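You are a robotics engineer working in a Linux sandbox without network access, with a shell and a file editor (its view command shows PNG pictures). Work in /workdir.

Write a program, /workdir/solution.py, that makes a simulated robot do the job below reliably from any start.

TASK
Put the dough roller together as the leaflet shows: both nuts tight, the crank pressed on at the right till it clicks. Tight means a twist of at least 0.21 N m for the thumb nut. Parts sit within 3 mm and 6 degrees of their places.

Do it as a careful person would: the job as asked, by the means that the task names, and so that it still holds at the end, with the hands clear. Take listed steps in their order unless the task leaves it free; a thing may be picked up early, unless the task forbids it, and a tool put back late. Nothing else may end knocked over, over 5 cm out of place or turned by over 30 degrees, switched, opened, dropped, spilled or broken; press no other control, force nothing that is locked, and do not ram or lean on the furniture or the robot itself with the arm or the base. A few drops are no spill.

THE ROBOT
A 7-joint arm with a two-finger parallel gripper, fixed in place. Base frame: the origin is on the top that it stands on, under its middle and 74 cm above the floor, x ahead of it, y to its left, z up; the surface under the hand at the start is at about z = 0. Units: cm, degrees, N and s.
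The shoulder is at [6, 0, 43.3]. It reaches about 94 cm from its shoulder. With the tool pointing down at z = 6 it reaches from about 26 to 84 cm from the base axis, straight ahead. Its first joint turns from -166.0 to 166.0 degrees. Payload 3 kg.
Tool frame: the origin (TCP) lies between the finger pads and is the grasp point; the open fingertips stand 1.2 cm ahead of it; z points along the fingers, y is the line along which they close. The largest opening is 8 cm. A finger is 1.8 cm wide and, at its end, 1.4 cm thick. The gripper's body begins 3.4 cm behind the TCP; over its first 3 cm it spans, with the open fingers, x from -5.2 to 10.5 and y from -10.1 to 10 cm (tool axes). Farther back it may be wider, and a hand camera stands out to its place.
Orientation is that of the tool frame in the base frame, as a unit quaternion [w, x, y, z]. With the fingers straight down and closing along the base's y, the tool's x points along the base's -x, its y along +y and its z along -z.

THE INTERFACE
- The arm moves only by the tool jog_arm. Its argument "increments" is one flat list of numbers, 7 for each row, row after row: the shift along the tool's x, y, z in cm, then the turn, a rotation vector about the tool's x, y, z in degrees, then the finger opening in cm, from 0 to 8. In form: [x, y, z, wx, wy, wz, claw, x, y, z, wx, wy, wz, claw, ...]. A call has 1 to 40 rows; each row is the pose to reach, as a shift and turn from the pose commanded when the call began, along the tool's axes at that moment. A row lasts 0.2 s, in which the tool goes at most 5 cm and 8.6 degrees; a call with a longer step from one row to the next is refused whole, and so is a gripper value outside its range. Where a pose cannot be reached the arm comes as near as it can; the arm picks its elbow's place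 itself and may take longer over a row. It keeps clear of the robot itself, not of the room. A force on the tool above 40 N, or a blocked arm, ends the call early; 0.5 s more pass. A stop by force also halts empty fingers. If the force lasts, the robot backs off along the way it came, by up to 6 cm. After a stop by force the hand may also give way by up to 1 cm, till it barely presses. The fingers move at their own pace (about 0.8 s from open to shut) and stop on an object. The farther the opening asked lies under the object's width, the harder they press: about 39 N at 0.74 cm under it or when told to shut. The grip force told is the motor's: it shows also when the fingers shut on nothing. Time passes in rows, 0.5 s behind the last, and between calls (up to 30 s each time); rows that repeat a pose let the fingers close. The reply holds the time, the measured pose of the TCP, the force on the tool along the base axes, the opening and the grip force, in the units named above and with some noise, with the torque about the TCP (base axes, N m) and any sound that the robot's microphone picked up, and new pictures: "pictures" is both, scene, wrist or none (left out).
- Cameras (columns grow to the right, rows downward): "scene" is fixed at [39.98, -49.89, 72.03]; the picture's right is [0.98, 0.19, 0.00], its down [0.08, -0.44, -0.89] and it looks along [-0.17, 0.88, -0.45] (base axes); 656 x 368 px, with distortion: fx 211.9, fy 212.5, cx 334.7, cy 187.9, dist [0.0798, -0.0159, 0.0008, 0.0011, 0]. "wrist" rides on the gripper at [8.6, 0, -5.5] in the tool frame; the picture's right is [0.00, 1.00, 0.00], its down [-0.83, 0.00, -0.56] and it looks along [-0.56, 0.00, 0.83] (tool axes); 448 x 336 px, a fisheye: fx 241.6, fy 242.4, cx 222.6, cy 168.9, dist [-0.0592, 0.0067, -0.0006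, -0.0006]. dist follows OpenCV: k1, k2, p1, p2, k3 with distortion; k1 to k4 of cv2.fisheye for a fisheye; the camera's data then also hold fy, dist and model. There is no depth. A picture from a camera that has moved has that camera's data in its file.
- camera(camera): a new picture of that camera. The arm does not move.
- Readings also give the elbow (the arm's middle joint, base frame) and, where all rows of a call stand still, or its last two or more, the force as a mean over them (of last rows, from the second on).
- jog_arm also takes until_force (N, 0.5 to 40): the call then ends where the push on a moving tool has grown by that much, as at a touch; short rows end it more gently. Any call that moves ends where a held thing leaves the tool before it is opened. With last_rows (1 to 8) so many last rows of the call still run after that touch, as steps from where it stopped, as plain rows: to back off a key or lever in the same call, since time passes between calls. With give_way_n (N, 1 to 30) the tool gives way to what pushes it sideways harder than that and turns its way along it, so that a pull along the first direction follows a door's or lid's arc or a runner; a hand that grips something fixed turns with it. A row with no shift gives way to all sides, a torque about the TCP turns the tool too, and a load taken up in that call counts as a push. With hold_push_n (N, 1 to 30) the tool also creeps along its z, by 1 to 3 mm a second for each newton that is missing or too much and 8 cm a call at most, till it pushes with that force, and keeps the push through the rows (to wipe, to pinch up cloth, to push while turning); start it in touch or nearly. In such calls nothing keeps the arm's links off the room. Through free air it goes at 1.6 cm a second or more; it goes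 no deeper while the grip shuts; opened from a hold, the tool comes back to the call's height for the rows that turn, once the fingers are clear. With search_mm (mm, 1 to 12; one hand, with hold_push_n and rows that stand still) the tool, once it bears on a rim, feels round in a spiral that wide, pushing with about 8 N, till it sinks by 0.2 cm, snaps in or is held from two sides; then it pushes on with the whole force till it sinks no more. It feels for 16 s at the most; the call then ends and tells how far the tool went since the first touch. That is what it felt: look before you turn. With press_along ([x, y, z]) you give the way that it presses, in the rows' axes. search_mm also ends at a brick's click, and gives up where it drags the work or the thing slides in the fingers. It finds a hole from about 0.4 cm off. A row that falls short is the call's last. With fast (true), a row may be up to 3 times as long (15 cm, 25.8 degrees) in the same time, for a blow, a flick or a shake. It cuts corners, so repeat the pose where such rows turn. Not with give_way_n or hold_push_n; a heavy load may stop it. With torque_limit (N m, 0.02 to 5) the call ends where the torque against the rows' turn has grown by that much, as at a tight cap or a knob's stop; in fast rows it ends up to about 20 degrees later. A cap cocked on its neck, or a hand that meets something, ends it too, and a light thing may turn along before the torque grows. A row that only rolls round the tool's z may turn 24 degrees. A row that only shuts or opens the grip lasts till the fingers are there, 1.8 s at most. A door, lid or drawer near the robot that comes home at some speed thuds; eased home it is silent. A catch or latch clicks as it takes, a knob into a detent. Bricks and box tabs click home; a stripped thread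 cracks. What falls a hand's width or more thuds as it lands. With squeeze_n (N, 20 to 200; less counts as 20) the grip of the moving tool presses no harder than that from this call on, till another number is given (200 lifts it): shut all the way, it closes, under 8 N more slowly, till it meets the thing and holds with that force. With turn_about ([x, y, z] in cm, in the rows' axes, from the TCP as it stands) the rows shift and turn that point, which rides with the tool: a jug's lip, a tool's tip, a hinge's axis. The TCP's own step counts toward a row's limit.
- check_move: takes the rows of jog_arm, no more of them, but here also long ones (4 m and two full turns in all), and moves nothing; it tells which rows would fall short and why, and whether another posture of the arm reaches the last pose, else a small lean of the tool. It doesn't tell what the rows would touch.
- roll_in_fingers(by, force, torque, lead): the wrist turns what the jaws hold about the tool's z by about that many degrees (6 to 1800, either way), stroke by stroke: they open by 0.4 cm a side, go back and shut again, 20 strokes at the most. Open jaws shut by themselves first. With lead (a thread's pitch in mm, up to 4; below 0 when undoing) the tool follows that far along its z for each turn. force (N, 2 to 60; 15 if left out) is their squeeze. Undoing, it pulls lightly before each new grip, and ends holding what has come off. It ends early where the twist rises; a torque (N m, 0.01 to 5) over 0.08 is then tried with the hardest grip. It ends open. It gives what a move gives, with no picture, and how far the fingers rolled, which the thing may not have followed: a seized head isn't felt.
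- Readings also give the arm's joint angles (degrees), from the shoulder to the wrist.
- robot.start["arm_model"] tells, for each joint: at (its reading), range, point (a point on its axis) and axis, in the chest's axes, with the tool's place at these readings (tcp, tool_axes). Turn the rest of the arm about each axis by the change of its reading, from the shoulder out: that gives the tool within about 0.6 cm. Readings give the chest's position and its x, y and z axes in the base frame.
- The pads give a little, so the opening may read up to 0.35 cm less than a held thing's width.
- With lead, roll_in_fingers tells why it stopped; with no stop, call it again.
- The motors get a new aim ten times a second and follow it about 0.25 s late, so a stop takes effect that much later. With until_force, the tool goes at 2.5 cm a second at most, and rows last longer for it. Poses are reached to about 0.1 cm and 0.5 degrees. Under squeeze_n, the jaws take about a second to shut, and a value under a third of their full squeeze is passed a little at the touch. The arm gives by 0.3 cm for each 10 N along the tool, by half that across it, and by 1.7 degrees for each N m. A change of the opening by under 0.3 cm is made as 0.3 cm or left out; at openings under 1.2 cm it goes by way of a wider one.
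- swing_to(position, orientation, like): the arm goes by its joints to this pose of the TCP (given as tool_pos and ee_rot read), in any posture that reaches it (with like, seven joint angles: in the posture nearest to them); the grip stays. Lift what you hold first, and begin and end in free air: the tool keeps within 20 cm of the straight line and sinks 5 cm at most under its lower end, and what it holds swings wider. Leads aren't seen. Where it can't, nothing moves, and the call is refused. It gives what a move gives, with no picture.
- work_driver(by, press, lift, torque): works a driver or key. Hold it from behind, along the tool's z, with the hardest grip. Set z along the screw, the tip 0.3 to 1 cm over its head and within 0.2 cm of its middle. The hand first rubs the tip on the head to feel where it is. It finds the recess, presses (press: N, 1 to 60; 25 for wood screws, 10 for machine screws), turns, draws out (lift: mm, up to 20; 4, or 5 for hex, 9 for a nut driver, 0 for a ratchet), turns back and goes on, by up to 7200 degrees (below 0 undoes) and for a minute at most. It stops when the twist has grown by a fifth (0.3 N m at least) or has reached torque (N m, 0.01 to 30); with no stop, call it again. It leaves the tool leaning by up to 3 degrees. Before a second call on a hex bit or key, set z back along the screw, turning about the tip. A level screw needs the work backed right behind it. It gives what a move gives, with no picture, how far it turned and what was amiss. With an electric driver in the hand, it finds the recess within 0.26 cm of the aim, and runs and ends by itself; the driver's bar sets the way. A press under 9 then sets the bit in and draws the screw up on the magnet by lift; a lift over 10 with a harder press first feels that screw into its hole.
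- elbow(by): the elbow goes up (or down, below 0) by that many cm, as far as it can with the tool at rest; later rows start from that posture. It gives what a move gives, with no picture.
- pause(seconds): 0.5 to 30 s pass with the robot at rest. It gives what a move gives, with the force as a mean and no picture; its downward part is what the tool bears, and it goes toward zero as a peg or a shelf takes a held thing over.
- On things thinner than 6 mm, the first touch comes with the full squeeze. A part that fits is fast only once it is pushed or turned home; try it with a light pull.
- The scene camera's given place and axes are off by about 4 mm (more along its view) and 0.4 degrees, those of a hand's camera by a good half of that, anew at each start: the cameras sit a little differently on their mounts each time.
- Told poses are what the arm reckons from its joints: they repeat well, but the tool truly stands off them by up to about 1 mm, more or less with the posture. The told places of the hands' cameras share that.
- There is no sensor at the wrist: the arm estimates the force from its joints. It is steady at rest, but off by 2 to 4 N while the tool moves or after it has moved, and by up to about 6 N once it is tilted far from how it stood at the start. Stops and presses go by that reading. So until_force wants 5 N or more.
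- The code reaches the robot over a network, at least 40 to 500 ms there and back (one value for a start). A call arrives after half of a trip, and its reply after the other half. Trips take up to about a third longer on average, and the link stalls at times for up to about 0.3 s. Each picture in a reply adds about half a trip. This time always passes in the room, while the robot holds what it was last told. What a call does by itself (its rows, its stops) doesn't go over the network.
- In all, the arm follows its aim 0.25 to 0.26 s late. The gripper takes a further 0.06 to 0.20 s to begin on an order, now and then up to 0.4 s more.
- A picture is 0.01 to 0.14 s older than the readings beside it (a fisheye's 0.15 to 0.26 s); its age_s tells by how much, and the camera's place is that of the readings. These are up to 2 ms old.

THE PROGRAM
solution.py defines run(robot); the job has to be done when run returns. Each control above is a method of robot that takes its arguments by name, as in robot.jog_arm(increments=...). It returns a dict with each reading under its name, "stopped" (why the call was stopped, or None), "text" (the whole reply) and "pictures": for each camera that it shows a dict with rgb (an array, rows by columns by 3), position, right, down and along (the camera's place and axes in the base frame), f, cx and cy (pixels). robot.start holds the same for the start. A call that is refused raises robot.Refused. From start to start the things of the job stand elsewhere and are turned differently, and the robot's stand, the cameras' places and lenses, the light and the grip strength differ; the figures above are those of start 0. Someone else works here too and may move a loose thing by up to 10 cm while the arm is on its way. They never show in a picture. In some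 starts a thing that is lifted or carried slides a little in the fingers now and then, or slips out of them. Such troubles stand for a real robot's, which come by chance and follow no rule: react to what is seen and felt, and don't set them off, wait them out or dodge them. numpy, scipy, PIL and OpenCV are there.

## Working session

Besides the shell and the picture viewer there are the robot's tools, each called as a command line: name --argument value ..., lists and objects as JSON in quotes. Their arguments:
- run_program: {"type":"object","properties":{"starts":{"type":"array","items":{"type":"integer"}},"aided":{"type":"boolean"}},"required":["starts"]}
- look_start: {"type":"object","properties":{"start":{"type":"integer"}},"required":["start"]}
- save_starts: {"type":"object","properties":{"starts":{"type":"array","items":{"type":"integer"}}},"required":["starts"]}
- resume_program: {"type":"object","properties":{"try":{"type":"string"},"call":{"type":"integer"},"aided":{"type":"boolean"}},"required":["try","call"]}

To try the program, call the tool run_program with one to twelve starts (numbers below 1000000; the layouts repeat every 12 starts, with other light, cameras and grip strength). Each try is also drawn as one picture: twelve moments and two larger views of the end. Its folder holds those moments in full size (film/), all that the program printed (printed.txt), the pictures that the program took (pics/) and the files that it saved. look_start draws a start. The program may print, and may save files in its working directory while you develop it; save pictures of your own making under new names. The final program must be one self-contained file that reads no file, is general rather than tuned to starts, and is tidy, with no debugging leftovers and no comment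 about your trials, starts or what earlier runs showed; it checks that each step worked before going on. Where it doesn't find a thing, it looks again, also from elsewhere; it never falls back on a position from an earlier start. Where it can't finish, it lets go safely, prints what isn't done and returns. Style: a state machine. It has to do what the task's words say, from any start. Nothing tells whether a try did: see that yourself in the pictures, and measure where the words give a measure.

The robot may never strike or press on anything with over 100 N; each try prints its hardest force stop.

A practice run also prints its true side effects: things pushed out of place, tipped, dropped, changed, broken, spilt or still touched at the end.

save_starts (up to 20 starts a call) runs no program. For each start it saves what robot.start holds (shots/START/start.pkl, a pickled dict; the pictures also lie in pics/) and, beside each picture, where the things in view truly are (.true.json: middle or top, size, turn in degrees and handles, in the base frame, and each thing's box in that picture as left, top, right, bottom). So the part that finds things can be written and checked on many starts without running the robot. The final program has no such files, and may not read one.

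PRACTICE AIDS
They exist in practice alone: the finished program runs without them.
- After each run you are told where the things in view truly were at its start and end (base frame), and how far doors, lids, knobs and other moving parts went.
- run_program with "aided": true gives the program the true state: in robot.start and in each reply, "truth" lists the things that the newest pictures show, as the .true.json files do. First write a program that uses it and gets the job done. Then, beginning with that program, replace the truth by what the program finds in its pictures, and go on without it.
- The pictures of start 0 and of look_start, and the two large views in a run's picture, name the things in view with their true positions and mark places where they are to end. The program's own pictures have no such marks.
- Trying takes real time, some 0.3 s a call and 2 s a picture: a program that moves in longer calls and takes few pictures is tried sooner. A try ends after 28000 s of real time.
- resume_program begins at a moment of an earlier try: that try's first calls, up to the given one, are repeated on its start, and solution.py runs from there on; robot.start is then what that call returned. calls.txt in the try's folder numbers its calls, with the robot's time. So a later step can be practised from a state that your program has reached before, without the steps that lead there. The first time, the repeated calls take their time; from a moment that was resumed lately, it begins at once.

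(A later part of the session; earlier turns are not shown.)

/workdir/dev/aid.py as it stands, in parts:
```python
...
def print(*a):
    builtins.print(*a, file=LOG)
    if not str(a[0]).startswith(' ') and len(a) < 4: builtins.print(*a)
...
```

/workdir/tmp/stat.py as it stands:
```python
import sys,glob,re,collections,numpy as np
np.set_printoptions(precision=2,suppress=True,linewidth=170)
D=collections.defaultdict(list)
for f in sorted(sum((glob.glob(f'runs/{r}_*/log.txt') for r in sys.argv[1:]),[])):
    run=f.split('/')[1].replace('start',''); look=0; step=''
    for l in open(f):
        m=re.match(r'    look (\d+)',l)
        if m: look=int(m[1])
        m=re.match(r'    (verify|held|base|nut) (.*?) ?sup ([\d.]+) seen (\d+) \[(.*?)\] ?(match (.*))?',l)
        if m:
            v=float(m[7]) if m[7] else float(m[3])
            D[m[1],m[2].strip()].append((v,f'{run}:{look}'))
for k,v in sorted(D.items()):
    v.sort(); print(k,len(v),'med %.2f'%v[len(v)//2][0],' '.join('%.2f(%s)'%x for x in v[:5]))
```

run_program --starts '[58,59,60,61,62,63,64,65,66,67,68,69]'

```text
start 58: the program ran to its end; ended at 1105 s after 361 calls; force stops 0; side effects: none; picture: runs/045_start58/film.png
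truly, at the start (base frame, cm): roller base middle [40.9, -32.6, 6.5], turned -45.0 degrees; bearing block middle [22.4, -30.2, 1.9], turned -63.0 degrees; bearing block middle [18.1, -21.6, 1.9], turned -44.0 degrees; bearing block middle [50.8, -53.1, 1.9], turned -40.0 degrees; bearing block middle [54.7, -55.2, 1.9], turned -55.0 degrees; plain roller middle [23.5, -12.1, 2.3], turned 30.0 degrees; drive roller middle [31.1, -8.8, 2.3], turned -150.0 degrees; dough shelf middle [20.6, -40.3, 3.1], turned -36.0 degrees; top block middle [56.0, -37.1, 0.8], turned -42.0 degrees; dough shelf middle [34.5, -50.3, 3.1], turned -76.0 degrees; top block middle [51.1, -45.7, 0.8], turned -43.0 degrees; tie bar middle [69.2, -45.0, 0.4], turned -57.0 degrees; thumb nut middle [64.3, -51.2, 0.8], turned -40.0 degrees; thumb nut middle [59.3, -64.4, 0.8], turned -84.0 degrees; roller crank middle [47.1, -63.3, 1.1], turned 54.0 degrees
truly, at the end (base frame, cm): roller base middle [40.9, -32.6, 6.5], turned -45.0 degrees; bearing block middle [46.6, -38.3, 3.2], turned -45.0 degrees; bearing block middle [35.1, -26.8, 6.9], turned 135.0 degrees; bearing block middle [46.6, -38.4, 6.9], turned 135.0 degrees; plain roller middle [41.0, -32.6, 4.4], turned 45.0 degrees; drive roller middle [41.5, -33.2, 8.1], turned -135.0 degrees; dough shelf middle [37.5, -35.9, 4.5], turned 135.0 degrees; top block middle [46.7, -38.3, 9.6], turned 135.0 degrees; dough shelf middle [44.1, -29.3, 4.5], turned -45.0 degrees; top block middle [35.1, -26.8, 9.6], turned -45.0 degrees; tie bar middle [42.2, -31.3, 10.8], turned -45.0 degrees; thumb nut middle [47.9, -37.0, 12.0], turned 19.0 degrees; thumb nut middle [36.5, -25.5, 12.0], turned -25.0 degrees; roller crank middle [49.8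, -41.0, 5.4], turned 45.0 degrees; roller leaflet middle [61.6, -13.8, 13.3], turned -43.0 degrees; roller rest middle [27.0, -10.0, 0.8], turned -60.0 degrees
The dough roller is put together: both nuts are tight and the crank has clicked on.

start 59: the program ran to its end; ended at 1187 s after 379 calls; force stops 0; side effects: none; picture: runs/045_start59/film.png
truly, at the start (base frame, cm): roller base middle [51.8, 2.2, 6.5], turned 9.0 degrees; bearing block middle [38.3, -3.7, 1.9], turned 4.0 degrees; bearing block middle [32.4, -7.4, 1.9], turned -28.0 degrees; bearing block middle [68.1, -0.1, 1.9], turned 13.0 degrees; bearing block middle [74.7, -0.4, 1.9], turned 32.0 degrees; plain roller middle [28.4, 7.3, 2.3], turned 93.0 degrees; drive roller middle [29.0, 15.6, 2.3], turned -87.0 degrees; dough shelf middle [43.7, -13.8, 3.1], turned -29.0 degrees; top block middle [70.8, 8.5, 0.8], turned -25.0 degrees; dough shelf middle [69.7, -11.5, 3.1], turned -5.0 degrees; top block middle [81.3, -1.0, 0.8], turned 33.0 degrees; tie bar middle [85.1, 17.7, 0.4], turned -15.0 degrees; thumb nut middle [82.4, 8.1, 0.8], turned 35.0 degrees; thumb nut middle [88.8, -2.0, 0.8], turned -25.0 degrees; roller crank middle [85.2, -11.5, 1.1], turned 97.0 degrees; roller leaflet middle [49.9, 32.2, 13.3], turned 2.0 degrees
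truly, at the end (base frame, cm): roller base middle [51.8, 2.2, 6.5], turned 9.0 degrees; bearing block middle [43.8, 1.0, 6.9], turned 9.0 degrees; bearing block middle [59.8, 3.5, 3.2], turned 9.0 degrees; bearing block middle [59.9, 3.4, 6.9], turned 9.0 degrees; bearing block middle [43.8, 1.0, 3.2], turned 9.0 degrees; plain roller middle [51.9, 2.2, 4.4], turned 99.0 degrees; drive roller middle [52.8, 2.4, 8.1], turned -81.0 degrees; dough shelf middle [51.2, 6.8, 4.5], turned 9.0 degrees; top block middle [59.8, 3.5, 9.6], turned -171.0 degrees; dough shelf middle [52.5, -2.4, 4.5], turned 8.0 degrees; top block middle [43.8, 1.0, 9.6], turned 9.0 degrees; tie bar middle [51.6, 4.1, 10.8], turned -172.0 degrees; thumb nut middle [59.5, 5.3, 12.0], turned 2.0 degrees; thumb nut middle [43.5, 2.9, 12.0], turned 85.0 degrees; roller crank middle [63.9, 4.4, 5.4], turned 99.0 degrees; roller leaflet middle [49.9, 32.2, 13.3], turned 2.0 degrees
The dough roller is put together: both nuts are tight and the crank has clicked on.

start 60: the program ran to its end; ended at 1207 s after 424 calls; force stops 0; side effects: none; picture: runs/045_start60/film.png
truly, at the start (base frame, cm): roller base middle [47.9, 14.9, 6.5], turned -3.0 degrees; bearing block middle [27.1, 5.9, 1.9], turned 10.0 degrees; bearing block middle [19.7, -0.2, 1.9], turned 22.0 degrees; bearing block middle [60.8, 7.8, 1.9], turned 12.0 degrees; bearing block middle [67.8, 9.7, 1.9], turned -18.0 degrees; plain roller middle [22.0, 17.3, 2.3], turned 72.0 degrees; drive roller middle [25.5, 24.8, 2.3], turned -108.0 degrees; dough shelf middle [40.0, -6.1, 3.1], turned 0.0 degrees; top block middle [62.3, 16.7, 0.8], turned -10.0 degrees; dough shelf middle [55.9, -2.5,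 3.1], turned -13.0 degrees; top block middle [69.0, 17.3, 0.8], turned -22.0 degrees; tie bar middle [72.3, 25.9, 0.4], turned 18.0 degrees; thumb nut middle [83.2, 11.9, 0.8], turned -1.0 degrees; thumb nut middle [76.5, 12.7, 0.8], turned 16.0 degrees; roller crank middle [73.0, -4.5, 1.1], turned 115.0 degrees; roller leaflet middle [43.2, 43.5, 13.3], turned 4.0 degrees
truly, at the end (base frame, cm): roller base middle [47.9, 14.9, 6.5], turned -3.0 degrees; bearing block middle [56.0, 14.6, 6.9], turned -3.0 degrees; bearing block middle [39.8, 15.3, 6.9], turned -3.0 degrees; bearing block middle [39.8, 15.3, 3.2], turned -3.0 degrees; bearing block middle [56.0, 14.6, 3.2], turned 177.0 degrees; plain roller middle [48.0, 15.0, 4.4], turned 88.0 degrees; drive roller middle [48.8, 14.9, 8.1], turned -92.0 degrees; dough shelf middle [47.7, 10.2, 4.5], turned -2.0 degrees; top block middle [39.8, 15.3, 9.6], turned -3.0 degrees; dough shelf middle [48.2, 19.6, 4.5], turned -3.0 degrees; top block middle [56.0, 14.6, 9.6], turned -3.0 degrees; tie bar middle [48.0, 16.8, 10.8], turned 177.0 degrees; thumb nut middle [39.9, 17.2, 12.0], turned 104.0 degrees; thumb nut middle [56.1, 16.5, 12.0], turned 116.0 degrees; roller crank middle [60.2, 14.4, 5.3], turned -94.0 degrees; roller leaflet middle [43.2, 43.5, 13.3], turned 4.0 degrees
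Trouble in 'grasp': the fingers did not shut on the thumb nut as they should
The dough roller is put together: both nuts are tight and the crank has clicked on.

start 61: the program ran to its end; ended at 1248 s after 464 calls; force stops 0; side effects: none; picture: runs/045_start61/film.png
truly, at the start (base frame, cm): roller base middle [40.4, -38.3, 6.5], turned -49.0 degrees; bearing block middle [20.3, -31.1, 1.9], turned -24.0 degrees; bearing block middle [20.6, -22.6, 1.9], turned -79.0 degrees; bearing block middle [50.4, -51.6, 1.9], turned -34.0 degrees; bearing block middle [43.1, -63.7, 1.9], turned -52.0 degrees; plain roller middle [29.8, -18.7, 2.3], turned 50.0 degrees; drive roller middle [35.8, -13.0, 2.3], turned -130.0 degrees; dough shelf middle [24.7, -46.2, 3.1], turned -40.0 degrees; top block middle [60.6, -39.3, 0.8], turned -49.0 degrees; dough shelf middle [34.7, -57.3, 3.1], turned -47.0 degrees; top block middle [52.3, -60.3, 0.8], turned -54.0 degrees; tie bar middle [70.5, -51.2, 0.4], turned -43.0 degrees; thumb nut middle [59.4, -61.2, 0.8], turned -74.0 degrees; thumb nut middle [69.9, -43.3, 0.8], turned -41.0 degrees; roller crank middle [49.7, -70.2, 1.1], turned 29.0 degrees; roller rest middle [32.4, -15.6, 0.8], turned -40.0 degrees
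truly, at the end (base frame, cm): roller base middle [40.4, -38.3, 6.5], turned -49.0 degrees; bearing block middle [35.0, -32.2, 3.2], turned -49.0 degrees; bearing block middle [45.6, -44.6, 6.9], turned -50.0 degrees; bearing block middle [45.7, -44.5, 3.2], turned -50.0 degrees; bearing block middle [35.1, -32.2, 6.9], turned 130.0 degrees; plain roller middle [40.5, -38.4, 4.4], turned 41.0 degrees; drive roller middle [41.0, -39.1, 8.1], turned -140.0 degrees; dough shelf middle [43.9, -35.4, 4.5], turned 131.0 degrees; top block middle [35.1, -32.3, 9.6], turned 130.0 degrees; dough shelf middle [36.8, -41.5, 4.5], turned -49.0 degrees; top block middle [45.7, -44.5, 9.6], turned 130.0 degrees; tie bar middle [41.8, -37.1, 10.8], turned 130.0 degrees; thumb nut middle [36.5, -30.9, 12.0], turned 97.0 degrees; thumb nut middle [47.1, -43.2, 12.0], turned -136.0 degrees; roller crank middle [48.3, -47.8, 5.3], turned -141.0 degrees; roller rest middle [32.4, -15.6, 0.8], turned -40.0 degrees
Trouble in 'grasp': the fingers did not shut on the dough shelf as they should
Trouble in 'grasp': stopped in row 12: the held thing left the tool; the commanded pose is now the measured one
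The dough roller is put together: both nuts are tight and the crank has clicked on.

start 62: the program ran to its end; ended at 1189 s after 387 calls; force stops 0; side effects: none; picture: runs/045_start62/film.png
truly, at the start (base frame, cm): roller base middle [41.3, -34.6, 6.5], turned -65.0 degrees; bearing block middle [27.8, -27.4, 1.9], turned -32.0 degrees; bearing block middle [19.9, -21.4, 1.9], turned -74.0 degrees; bearing block middle [48.1, -53.5, 1.9], turned -17.0 degrees; bearing block middle [55.4, -57.8, 1.9], turned -48.0 degrees; plain roller middle [24.7, -11.1, 2.3], turned 31.0 degrees; drive roller middle [32.3, -7.7, 2.3], turned -149.0 degrees; dough shelf middle [18.8, -41.7, 3.1], turned -50.0 degrees; top block middle [59.4, -41.2, 0.8], turned -76.0 degrees; dough shelf middle [38.2, -55.8, 3.1], turned -59.0 degrees; top block middle [56.2, -48.6, 0.8], turned -60.0 degrees; tie bar middle [71.4, -49.9, 0.4], turned -49.0 degrees; thumb nut middle [62.8, -61.3, 0.8], turned -37.0 degrees; thumb nut middle [63.7, -53.8, 0.8], turned -71.0 degrees; roller crank middle [46.3, -66.6, 1.1], turned 45.0 degrees; roller leaflet middle [66.3, -25.2, 13.3], turned -47.0 degrees
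truly, at the end (base frame, cm): roller base middle [41.3, -34.6, 6.5], turned -65.0 degrees; bearing block middle [44.8, -41.9, 3.2], turned -66.0 degrees; bearing block middle [38.0, -27.2, 3.2], turned -65.0 degrees; bearing block middle [38.0, -27.2, 6.9], turned 115.0 degrees; bearing block middle [44.8, -42.0, 6.9], turned 114.0 degrees; plain roller middle [41.3, -34.5, 4.4], turned 24.0 degrees; drive roller middle [41.8, -35.5, 8.1], turned -155.0 degrees; dough shelf middle [45.6, -32.7, 4.5], turned 115.0 degrees; top block middle [38.0, -27.3, 9.6], turned -66.0 degrees; dough shelf middle [37.1, -36.6, 4.5], turned 115.0 degrees; top block middle [44.8, -42.0, 9.6], turned -66.0 degrees; tie bar middle [43.1, -33.9, 10.8], turned 115.0 degrees; thumb nut middle [39.7, -26.5, 12.0], turned 88.0 degrees; thumb nut middle [46.4, -41.2, 12.0], turned -157.0 degrees; roller crank middle [46.5, -45.9, 5.3], turned 31.0 degrees; roller leaflet middle [66.3, -25.2, 13.3], turned -47.0 degrees
The dough roller is put together: both nuts are tight and the crank has clicked on.

start 63: the program ran to its end; ended at 1117 s after 393 calls; force stops 0; side effects: none; picture: runs/045_start63/film.png
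truly, at the start (base frame, cm): roller base middle [40.9, -34.1, 6.5], turned -22.0 degrees; bearing block middle [23.7, -28.2, 1.9], turned -35.0 degrees; bearing block middle [16.0, -27.5, 1.9], turned -16.0 degrees; bearing block middle [48.8, -49.5, 1.9], turned -31.0 degrees; bearing block middle [49.4, -56.2, 1.9], turned -40.0 degrees; plain roller middle [21.5, -13.0, 2.3], turned 38.0 degrees; drive roller middle [28.5, -8.8, 2.3], turned -142.0 degrees; dough shelf middle [20.8, -43.2, 3.1], turned -49.0 degrees; top block middle [58.4, -40.2, 0.8], turned -65.0 degrees; dough shelf middle [37.5, -57.9, 3.1], turned -34.0 degrees; top block middle [56.8, -50.6, 0.8], turned -42.0 degrees; tie bar middle [73.9, -46.3, 0.4], turned -44.0 degrees; thumb nut middle [65.4, -51.6, 0.8], turned -60.0 degrees; thumb nut middle [62.6, -60.7, 0.8], turned -79.0 degrees; roller crank middle [54.2, -65.9, 1.1], turned 52.0 degrees; roller rest middle [24.7, -10.5, 0.8], turned -52.0 degrees
truly, at the end (base frame, cm): roller base middle [40.9, -34.1, 6.5], turned -22.0 degrees; bearing block middle [48.5, -37.2, 6.9], turned -22.0 degrees; bearing block middle [33.4, -31.1, 6.9], turned -22.0 degrees; bearing block middle [33.4, -31.1, 3.2], turned -22.0 degrees; plain roller middle [41.0, -34.1, 4.4], turned 68.0 degrees; drive roller middle [41.8, -34.5, 8.1], turned -112.0 degrees; dough shelf middle [39.2, -38.5, 4.5], turned 158.0 degrees; top block middle [48.4, -37.2, 9.6], turned 158.0 degrees; dough shelf middle [42.7, -29.8, 4.5], turned 158.0 degrees; top block middle [33.4, -31.1, 9.6], turned -22.0 degrees; tie bar middle [41.7, -32.4, 10.8], turned 158.0 degrees; thumb nut middle [49.1, -35.4, 12.0], turned -98.0 degrees; thumb nut middle [34.1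, -29.3, 12.0], turned 122.0 degrees; roller crank middle [52.3, -38.7, 5.3], turned 70.0 degrees; roller leaflet middle [60.5, -13.0, 13.3], turned -49.0 degrees; roller rest middle [24.7, -10.5, 0.8], turned -52.0 degrees
The dough roller is put together: both nuts are tight and the crank has clicked on.

start 64: the program ran to its end; ended at 1174 s after 384 calls; force stops 0; side effects: none; picture: runs/045_start64/film.png
truly, at the start (base frame, cm): roller base middle [42.6, -35.9, 6.5], turned -60.0 degrees; bearing block middle [30.3, -27.2, 1.9], turned -63.0 degrees; bearing block middle [17.1, -32.1, 1.9], turned -33.0 degrees; bearing block middle [44.3, -57.5, 1.9], turned -26.0 degrees; bearing block middle [49.0, -50.5, 1.9], turned -62.0 degrees; plain roller middle [26.2, -11.0, 2.3], turned 52.0 degrees; drive roller middle [32.0, -5.1, 2.3], turned -128.0 degrees; dough shelf middle [22.9, -44.5, 3.1], turned -45.0 degrees; top block middle [59.4, -45.4, 0.8], turned -74.0 degrees; dough shelf middle [34.8, -53.2, 3.1], turned -47.0 degrees; top block middle [61.9, -56.4, 0.8], turned -49.0 degrees; tie bar middle [63.6, -35.4, 0.4], turned -43.0 degrees; thumb nut middle [57.3, -64.6, 0.8], turned -39.0 degrees; thumb nut middle [66.9, -47.8, 0.8], turned -41.0 degrees; roller crank middle [48.3, -67.4, 1.1], turned 48.0 degrees
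truly, at the end (base frame, cm): roller base middle [42.7, -35.9, 6.5], turned -60.0 degrees; bearing block middle [46.8, -43.0, 3.2], turned -60.0 degrees; bearing block middle [46.7, -43.0, 6.9], turned 120.0 degrees; bearing block middle [38.7, -29.0, 6.9], turned -60.0 degrees; plain roller middle [42.8, -36.0, 4.4], turned 30.0 degrees; drive roller middle [43.2, -36.8, 8.1], turned -150.0 degrees; dough shelf middle [38.6, -38.4, 4.5], turned 120.0 degrees; top block middle [46.7, -43.0, 9.6], turned 120.0 degrees; dough shelf middle [46.7, -33.7, 4.5], turned -60.0 degrees; top block middle [38.7, -28.9, 9.6], turned 120.0 degrees; tie bar middle [44.4, -35.0, 10.8], turned 120.0 degrees; thumb nut middle [40.3, -28.0, 12.0], turned 63.0 degrees; thumb nut middle [48.4, -42.0, 12.0], turned -153.0 degrees; roller crank middle [48.9, -46.6, 5.3], turned 30.0 degrees; roller leaflet middle [61.4, -10.0, 13.3], turned -43.0 degrees; roller rest middle [28.8, -7.7, 0.8], turned -38.0 degrees
The dough roller is put together: both nuts are tight and the crank has clicked on.

start 65: the program ran to its end; ended at 1221 s after 394 calls; force stops 0; side effects: none; picture: runs/045_start65/film.png
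truly, at the start (base frame, cm): roller base middle [52.8, 3.6, 6.5], turned 28.0 degrees; bearing block middle [36.2, -4.3, 1.9], turned -22.0 degrees; bearing block middle [29.8, -6.9, 1.9], turned 28.0 degrees; bearing block middle [70.9, -1.9, 1.9], turned -14.0 degrees; bearing block middle [77.9, -0.2, 1.9], turned 14.0 degrees; plain roller middle [24.1, 6.2, 2.3], turned 80.0 degrees; drive roller middle [26.5, 14.1, 2.3], turned -100.0 degrees; dough shelf middle [42.3, -14.1, 3.1], turned -6.0 degrees; top block middle [73.3, 6.9, 0.8], turned 8.0 degrees; dough shelf middle [65.6, -16.1, 3.1], turned 2.0 degrees; top block middle [78.4, 7.7, 0.8], turned 13.0 degrees; tie bar middle [77.5, 13.9, 0.4], turned 3.0 degrees; thumb nut middle [90.1, 0.8, 0.8], turned -6.0 degrees; thumb nut middle [84.3, -4.9, 0.8], turned 3.0 degrees; roller crank middle [85.4, -13.4, 1.1], turned 102.0 degrees; roller leaflet middle [59.8, 33.9, 13.3], turned 7.0 degrees
truly, at the end (base frame, cm): roller base middle [52.8, 3.7, 6.5], turned 28.0 degrees; bearing block middle [60.0, 7.5, 6.9], turned -152.0 degrees; bearing block middle [45.6, -0.2, 6.9], turned 28.0 degrees; bearing block middle [45.7, -0.2, 3.2], turned -152.0 degrees; plain roller middle [52.9, 3.8, 4.4], turned 119.0 degrees; drive roller middle [53.7, 4.2, 8.1], turned -62.0 degrees; dough shelf middle [55.0, -0.5, 4.5], turned -151.0 degrees; top block middle [60.0, 7.5, 9.6], turned -152.0 degrees; dough shelf middle [50.6, 7.7, 4.5], turned 29.0 degrees; top block middle [45.7, -0.2, 9.6], turned 28.0 degrees; tie bar middle [52.0, 5.3, 10.8], turned 28.0 degrees; thumb nut middle [44.7, 1.5, 12.0], turned 97.0 degrees; thumb nut middle [59.0, 9.2, 12.0], turned 134.0 degrees; roller crank middle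 [63.6, 9.7, 5.3], turned 119.0 degrees; roller leaflet middle [59.8, 33.9, 13.3], turned 7.0 degrees; roller rest middle [24.8, 10.3, 0.8], turned -10.0 degrees
The dough roller is put together: both nuts are tight and the crank has clicked on.

start 66: the program ran to its end; ended at 1254 s after 417 calls; force stops 0; side effects: none; picture: runs/045_start66/film.png
truly, at the start (base frame, cm): roller base middle [41.7, -32.7, 6.5], turned -44.0 degrees; bearing block middle [24.9, -26.9, 1.9], turned -42.0 degrees; bearing block middle [16.6, -20.4, 1.9], turned -48.0 degrees; bearing block middle [43.5, -50.0, 1.9], turned -37.0 degrees; bearing block middle [52.6, -53.3, 1.9], turned -65.0 degrees; plain roller middle [25.3, -11.2, 2.3], turned 33.0 degrees; drive roller middle [32.7, -7.6, 2.3], turned -147.0 degrees; dough shelf middle [20.2, -37.2, 3.1], turned -27.0 degrees; top block middle [49.3, -44.8, 0.8], turned -63.0 degrees; dough shelf middle [31.0, -48.7, 3.1], turned -50.0 degrees; top block middle [59.0, -53.7, 0.8], turned -56.0 degrees; tie bar middle [65.2, -46.0, 0.4], turned -45.0 degrees; thumb nut middle [51.8, -66.5, 0.8], turned -42.0 degrees; thumb nut middle [54.9, -62.2, 0.8], turned -32.0 degrees; roller crank middle [43.7, -60.2, 1.1], turned 84.0 degrees; roller rest middle [28.8, -9.0, 0.8], turned -57.0 degrees
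truly, at the end (base frame, cm): roller base middle [41.8, -32.4, 6.5], turned -43.0 degrees; bearing block middle [35.8, -27.0, 6.9], turned -43.0 degrees; bearing block middle [47.8, -37.9, 3.2], turned -43.0 degrees; bearing block middle [47.8, -37.9, 6.9], turned -43.0 degrees; plain roller middle [41.9, -32.5, 4.4], turned 48.0 degrees; drive roller middle [42.6, -33.1, 8.1], turned -133.0 degrees; dough shelf middle [38.7, -35.9, 4.5], turned 138.0 degrees; top block middle [35.7, -27.0, 9.6], turned -42.0 degrees; dough shelf middle [45.0, -29.0, 4.5], turned 138.0 degrees; top block middle [47.8, -38.0, 9.6], turned -43.0 degrees; tie bar middle [43.0, -31.0, 10.8], turned -43.0 degrees; thumb nut middle [49.0, -36.5, 12.0], turned -75.0 degrees; thumb nut middle [37.1, -25.5, 12.0], turned 46.0 degrees; roller crank middle [51.0, -40.7, 5.3], turned 48.0 degrees; roller leaflet middle [69.3, -22.9, 13.3], turned -33.0 degrees; roller rest middle [28.8, -9.0, 0.8], turned -57.0 degrees
Trouble in 'grasp': the fingers did not shut on the thumb nut as they should
The dough roller is put together: both nuts are tight and the crank has clicked on.

start 67: the program ran to its end; ended at 1155 s after 417 calls; force stops 0; side effects: none; picture: runs/045_start67/film.png
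truly, at the start (base frame, cm): roller base middle [41.2, -33.9, 6.5], turned -44.0 degrees; bearing block middle [25.8, -27.8, 1.9], turned -26.0 degrees; bearing block middle [21.4, -22.5, 1.9], turned -24.0 degrees; bearing block middle [48.5, -55.5, 1.9], turned -22.0 degrees; bearing block middle [50.3, -45.4, 1.9], turned -53.0 degrees; plain roller middle [24.2, -12.4, 2.3], turned 61.0 degrees; drive roller middle [29.0, -5.7, 2.3], turned -119.0 degrees; dough shelf middle [19.6, -37.1, 3.1], turned -51.0 degrees; top block middle [53.7, -48.5, 0.8], turned -49.0 degrees; dough shelf middle [35.8, -48.6, 3.1], turned -34.0 degrees; top block middle [56.1, -39.2, 0.8], turned -55.0 degrees; tie bar middle [69.0, -46.5, 0.4], turned -48.0 degrees; thumb nut middle [57.8, -60.9, 0.8], turned -24.0 degrees; thumb nut middle [58.8, -54.0, 0.8], turned -18.0 degrees; roller crank middle [49.6, -64.7, 1.1], turned 44.0 degrees; roller rest middle [26.2, -8.8, 0.8], turned -29.0 degrees
truly, at the end (base frame, cm): roller base middle [41.2, -33.9, 6.5], turned -44.0 degrees; bearing block middle [47.1, -39.6, 3.2], turned -44.0 degrees; bearing block middle [47.0, -39.6, 6.9], turned 136.0 degrees; bearing block middle [35.4, -28.3, 6.9], turned -44.0 degrees; plain roller middle [41.3, -33.9, 4.4], turned 46.0 degrees; drive roller middle [41.9, -34.6, 8.1], turned -134.0 degrees; dough shelf middle [37.9, -37.3, 4.5], turned -44.0 degrees; top block middle [47.0, -39.6, 9.6], turned -45.0 degrees; dough shelf middle [44.4, -30.5, 4.5], turned 136.0 degrees; top block middle [35.4, -28.3, 9.6], turned -44.0 degrees; tie bar middle [42.6, -32.6, 10.8], turned -44.0 degrees; thumb nut middle [36.7, -26.9, 12.0], turned 59.0 degrees; thumb nut middle [48.4, -38.2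, 12.0], turned -49.0 degrees; roller crank middle [50.1, -42.5, 5.3], turned 46.0 degrees; roller leaflet middle [65.0, -19.5, 13.3], turned -36.0 degrees; roller rest middle [26.2, -8.8, 0.8], turned -29.0 degrees
Trouble in 'grasp': stopped in row 6: the held thing left the tool; the commanded pose is now the measured one
The dough roller is put together: both nuts are tight and the crank has clicked on.

start 68: the program ran to its end; ended at 1256 s after 435 calls; force stops 0; side effects: none; picture: runs/045_start68/film.png
truly, at the start (base frame, cm): roller base middle [40.9, -36.3, 6.5], turned -41.0 degrees; bearing block middle [29.3, -24.7, 1.9], turned -16.0 degrees; bearing block middle [16.3, -26.7, 1.9], turned -57.0 degrees; bearing block middle [49.2, -53.2, 1.9], turned -42.0 degrees; bearing block middle [45.1, -64.1, 1.9], turned -47.0 degrees; plain roller middle [22.5, -10.9, 2.3], turned 18.0 degrees; drive roller middle [30.6, -9.3, 2.3], turned -162.0 degrees; dough shelf middle [19.9, -42.8, 3.1], turned -44.0 degrees; top block middle [56.9, -31.6, 0.8], turned -31.0 degrees; dough shelf middle [37.7, -55.0, 3.1], turned -26.0 degrees; top block middle [56.7, -40.9, 0.8], turned -74.0 degrees; tie bar middle [72.7, -44.2, 0.4], turned -42.0 degrees; thumb nut middle [62.3, -62.3, 0.8], turned -36.0 degrees; thumb nut middle [56.8, -53.1, 0.8], turned -7.0 degrees; roller crank middle [49.2, -70.3, 1.1], turned 42.0 degrees; roller leaflet middle [61.0, -11.0, 13.3], turned -48.0 degrees
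truly, at the end (base frame, cm): roller base middle [40.9, -36.3, 6.5], turned -41.0 degrees; bearing block middle [34.8, -31.0, 6.9], turned -39.0 degrees; bearing block middle [47.0, -41.6, 3.2], turned -41.0 degrees; bearing block middle [47.1, -41.6, 6.9], turned -41.0 degrees; bearing block middle [34.7, -31.0, 3.2], turned -41.0 degrees; plain roller middle [40.9, -36.3, 4.4], turned 50.0 degrees; drive roller middle [41.8, -37.0, 8.1], turned -131.0 degrees; dough shelf middle [37.8, -39.8, 4.5], turned -41.0 degrees; top block middle [47.1, -41.6, 9.6], turned 139.0 degrees; dough shelf middle [43.9, -32.8, 4.5], turned -41.0 degrees; top block middle [34.8, -31.1, 9.6], turned -41.0 degrees; tie bar middle [42.2, -34.9, 10.8], turned 139.0 degrees; thumb nut middle [36.0, -29.6, 12.0], turned 0.0 degrees; thumb nut middle [48.3, -40.2, 12.0], turned 5.0 degrees; roller crank middle [50.5, -44.2, 5.3], turned 50.0 degrees; roller leaflet middle [61.0, -11.0, 13.3], turned -48.0 degrees
Trouble in 'approach': the crank is not where it was
The dough roller is put together: both nuts are tight and the crank has clicked on.

start 69: the program ran to its end; ended at 1092 s after 364 calls; force stops 1, the hardest at 40 N; side effects: none; picture: runs/045_start69/film.png
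truly, at the start (base frame, cm): roller base middle [29.1, 40.9, 6.5], turned 72.0 degrees; bearing block middle [21.2, 25.8, 1.9], turned 70.0 degrees; bearing block middle [24.0, 16.4, 1.9], turned 51.0 degrees; bearing block middle [44.6, 49.3, 1.9], turned 44.0 degrees; bearing block middle [49.8, 54.8, 1.9], turned 64.0 degrees; plain roller middle [8.5, 28.0, 2.3], turned 144.0 degrees; drive roller middle [2.4, 33.6, 2.3], turned -36.0 degrees; dough shelf middle [34.4, 20.6, 3.1], turned 48.0 degrees; top block middle [38.8, 58.8, 0.8], turned 67.0 degrees; dough shelf middle [53.0, 40.8, 3.1], turned 61.0 degrees; top block middle [45.7, 62.6, 0.8], turned 39.0 degrees; tie bar middle [44.3, 71.9, 0.4], turned 51.0 degrees; thumb nut middle [59.4, 64.2, 0.8], turned 31.0 degrees; thumb nut middle [53.1, 59.3, 0.8], turned 49.0 degrees; roller crank middle [63.4, 50.1, 1.1], turned 113.0 degrees
truly, at the end (base frame, cm): roller base middle [29.1, 40.9, 6.5], turned 72.0 degrees; bearing block middle [31.6, 48.6, 6.9], turned 72.0 degrees; drive roller middle [29.4, 41.8, 8.1], turned -18.0 degrees; dough shelf middle [33.5, 39.5, 4.5], turned -108.0 degrees; top block middle [31.6, 48.6, 9.6], turned -109.0 degrees; dough shelf middle [24.6, 42.4, 4.5], turned -108.0 degrees; top block middle [26.6, 33.2, 9.6], turned -108.0 degrees; tie bar middle [27.3, 41.6, 10.8], turned -108.0 degrees; thumb nut middle [24.8, 33.8, 12.0], turned 88.0 degrees; thumb nut middle [29.8, 49.2, 12.0], turned -139.0 degrees; roller crank middle [32.9, 52.6, 5.3], turned -19.0 degrees; roller leaflet middle [7.5, 60.8, 13.3], turned 46.0 degrees; roller rest middle [5.2, 30.4, 0.8], turned 54.0 degrees
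The dough roller is put together: both nuts are tight and the crank has clicked on.
```

```bash
cd /workdir; cp -r src src_045; for r in runs/045_*; do echo $r $(grep -c snap $r/log.txt) $(grep twists $r/log.txt | python -c "
import sys,re
for l in sys.stdin:
    v=[float(x) for x in re.findall(r'-?\d+\.\d*',l)][1:]
    print(len(v), round(sum(v[-3:])/3,2), end=' | ')
"); done; python tmp/stat.py 045 2>&1 | tail -30; cat dev/drop.py; grep -H "left the tool" runs/0{32,39,41,45}_*/moves.txt | cut -c1-170
```

```text
runs/045_start58 1 3 0.39 | 3 0.39 |
runs/045_start59 1 3 0.38 | 3 0.37 |
runs/045_start60 1 3 0.38 | 3 0.48 |
runs/045_start61 1 3 0.38 | 3 0.42 |
runs/045_start62 1 4 0.5 | 3 0.44 |
runs/045_start63 1 3 0.45 | 3 0.42 |
runs/045_start64 1 10 0.47 | 3 0.45 |
runs/045_start65 1 3 0.45 | 3 0.43 |
runs/045_start66 1 5 0.4 | 3 0.39 |
runs/045_start67 1 5 0.41 | 3 0.47 |
runs/045_start68 1 6 0.38 | 3 0.64 |
runs/045_start69 1 3 0.45 | 3 0.37 |
('base', '') 321 med 0.71 0.46(045_64:60) 0.47(045_62:72) 0.48(045_66:78) 0.50(045_58:42) 0.50(045_58:60)
('held', 'bearing block') 106 med 0.85 0.70(045_63:41) 0.72(045_59:37) 0.72(045_60:17) 0.73(045_64:36) 0.74(045_63:36)
('held', 'crank') 34 med 0.66 0.44(045_59:74) 0.48(045_59:75) 0.51(045_64:75) 0.56(045_64:74) 0.57(045_63:79)
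('held', 'dough shelf') 48 med 0.63 0.45(045_64:25) 0.47(045_59:26) 0.51(045_68:29) 0.53(045_63:32) 0.54(045_61:26)
('held', 'drive roller') 24 med 0.55 0.37(045_58:41) 0.38(045_68:45) 0.40(045_62:41) 0.42(045_64:40) 0.43(045_61:52)
('held', 'plain roller') 32 med 0.65 0.52(045_68:21) 0.54(045_63:24) 0.55(045_63:20) 0.55(045_64:20) 0.56(045_60:25)
('held', 'thumb nut') 57 med 0.78 0.60(045_62:71) 0.63(045_60:83) 0.69(045_66:77) 0.70(045_66:78) 0.70(045_66:79)
('held', 'tie bar') 24 med 0.77 0.60(045_59:54) 0.60(045_61:67) 0.61(045_64:54) 0.62(045_63:58) 0.66(045_58:54)
('held', 'top block') 60 med 0.79 0.50(045_68:51) 0.64(045_68:50) 0.65(045_61:58) 0.69(045_60:54) 0.69(045_60:56)
('nut', '') 96 med 0.86 0.48(045_68:76) 0.73(045_60:70) 0.74(045_64:71) 0.76(045_63:67) 0.77(045_68:68)
('verify', 'bearing block') 48 med 0.70 0.57(045_68:43) 0.61(045_60:43) 0.62(045_63:38) 0.62(045_68:38) 0.63(045_63:42)
('verify', 'crank') 14 med 0.74 0.28(045_64:76) 0.28(045_67:87) 0.55(045_64:79) 0.59(045_67:90) 0.67(045_63:84)
('verify', 'dough shelf') 24 med 0.67 0.58(045_63:30) 0.59(045_61:41) 0.59(045_64:30) 0.60(045_64:26) 0.62(045_58:27)
('verify', 'drive roller') 12 med 0.69 0.62(045_68:47) 0.64(045_59:43) 0.65(045_65:47) 0.66(045_62:43) 0.67(045_60:47)
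('verify', 'plain roller') 12 med 0.65 0.59(045_58:23) 0.62(045_61:23) 0.62(045_64:22) 0.63(045_59:23) 0.63(045_63:26)
('verify', 'thumb nut') 24 med 0.80 0.72(045_60:84) 0.72(045_67:79) 0.74(045_59:60) 0.74(045_68:64) 0.76(045_59:68)
('verify', 'tie bar') 12 med 0.77 0.67(045_68:60) 0.69(045_62:61) 0.73(045_60:61) 0.74(045_65:60) 0.76(045_66:54)
('verify', 'top block') 24 med 0.70 0.56(045_68:56) 0.61(045_62:53) 0.64(045_64:51) 0.64(045_65:56) 0.65(045_59:51)

# practice only: lets parts fall somewhere along the carry to test the recovery
RNG = []
_swing = Arm.swing
def swing(self, joints, splits=2):
    import os
    job = JOB[0]
    if not RNG: RNG.append(np.random.default_rng(int(os.getcwd().split('start')[-1]) + SEED))
    rng, t = RNG[0], job.held
    if t and not getattr(job.step, 'tested', False):
        job.step.tested = True
        if rng.random() < DROP.get(t.kind.name, PDROP):
            f = rng.uniform(0, 1) ** 1.3
            if f > 0.05: _swing(self, self.joints + f * (joints - self.joints), splits)
            goal = self.aim @ turn(Y, rng.uniform(-10, 10))
            if self.kinematics.track(goal, self.joints) is not None: self.go(goal)
            self.grip(min(self.width + 1, 8)); self.go(raised(self.aim, 2)); self.grip(0.0)
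            print('DROPPED', t.kind.name, 'f %.2f' % f, self.pose[:3, 3], 'x')
            raise Trouble('test drop')
    return _swing(self, joints, splits)
Arm.swing = swing
DROP, PDROP, SEED = {}, 0.35, 0
runs/032_start12/moves.txt:163 t=373.0 swing_to {} [29.83  6.68 16.19] F [ 1.8 -0.9 -0.3] T [-0.32 -0.04 -0.18] w 0.0 0.1 thud the held thing left the tool; the commanded
runs/032_start14/moves.txt:428 t=1426.8 jog_arm {} [ 43.98 -68.2   16.15] F [2.7 0.8 1.4] T [-0.27  0.41 -0.28] w 0.0 23.7 thud stopped in row 5: the held thing left the 
runs/032_start20/moves.txt:137 t=363.5 jog_arm {'until_force': 14} [ 24.39 -47.02  13.16] F [-0.1  0.2  0.1] T [-0.04 -0.07  0.03] w 0.0 27.7  stopped in row 15: the held
runs/039_start39/moves.txt:149 t=338.2 jog_arm {'until_force': 14} [ 28.33 -46.14   8.06] F [-0.1  0.7 -1.4] T [0.02 0.04 0.07] w 0.0 33.5  stopped in row 12: the held th
runs/039_start41/moves.txt:64 t=155.6 jog_arm {'until_force': 14} [70.33 -3.85  5.22] F [1.3 0.9 0.3] T [-0.23  0.57 -0.13] w 0.0 25.5  stopped in row 6: the held thing l
runs/039_start44/moves.txt:44 t=91.8 jog_arm {} [ 16.24 -26.67   9.16] F [0.  1.8 0. ] T [-0.06 -0.13 -0.09] w 3.23 0.0  stopped in row 3: the held thing left the tool; t
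runs/039_start44/moves.txt:85 t=177.1 swing_to {} [ 31.32 -39.    13.14] F [0.7 1.7 0.9] T [-0.06 -0.05 -0.14] w 0.76 0.0  the held thing left the tool; the commanded pos
runs/039_start44/moves.txt:155 t=334.3 swing_to {} [ 45.16 -49.57  13.9 ] F [0.7 0.2 2.3] T [ 0.24 -0.02 -0.21] w 0.0 29.2  the held thing left the tool; the commanded po
runs/039_start44/moves.txt:192 t=410.1 jog_arm {} [ 29.74 -22.9   12.14] F [-0.1  0.9 -1. ] T [-0.13 -0.44 -0.02] w 0.0 29.5  stopped in row 5: the held thing left the to
runs/041_start52/moves.txt:101 t=254.3 jog_arm {'until_force': 14} [ 20.45 -39.46   8.3 ] F [-1.6  1.4 -1.1] T [-0.32 -0.26  0.1 ] w 0.0 21.1  stopped in row 8: the held 
runs/045_start61/moves.txt:411 t=1141.3 jog_arm {'until_force': 14} [ 20.49 -33.64   3.44] F [-1.1 -0.7 -1.9] T [ 0.12 -0.1  -0.01] w 0.0 23.8  stopped in row 12: the hel
runs/045_start67/moves.txt:141 t=299.4 jog_arm {'until_force': 14} [ 49.19 -53.77   5.19] F [-0.8  0.5  0.5] T [-0.02 -0.14 -0.02] w 0.0 30.2  stopped in row 6: the held 
```

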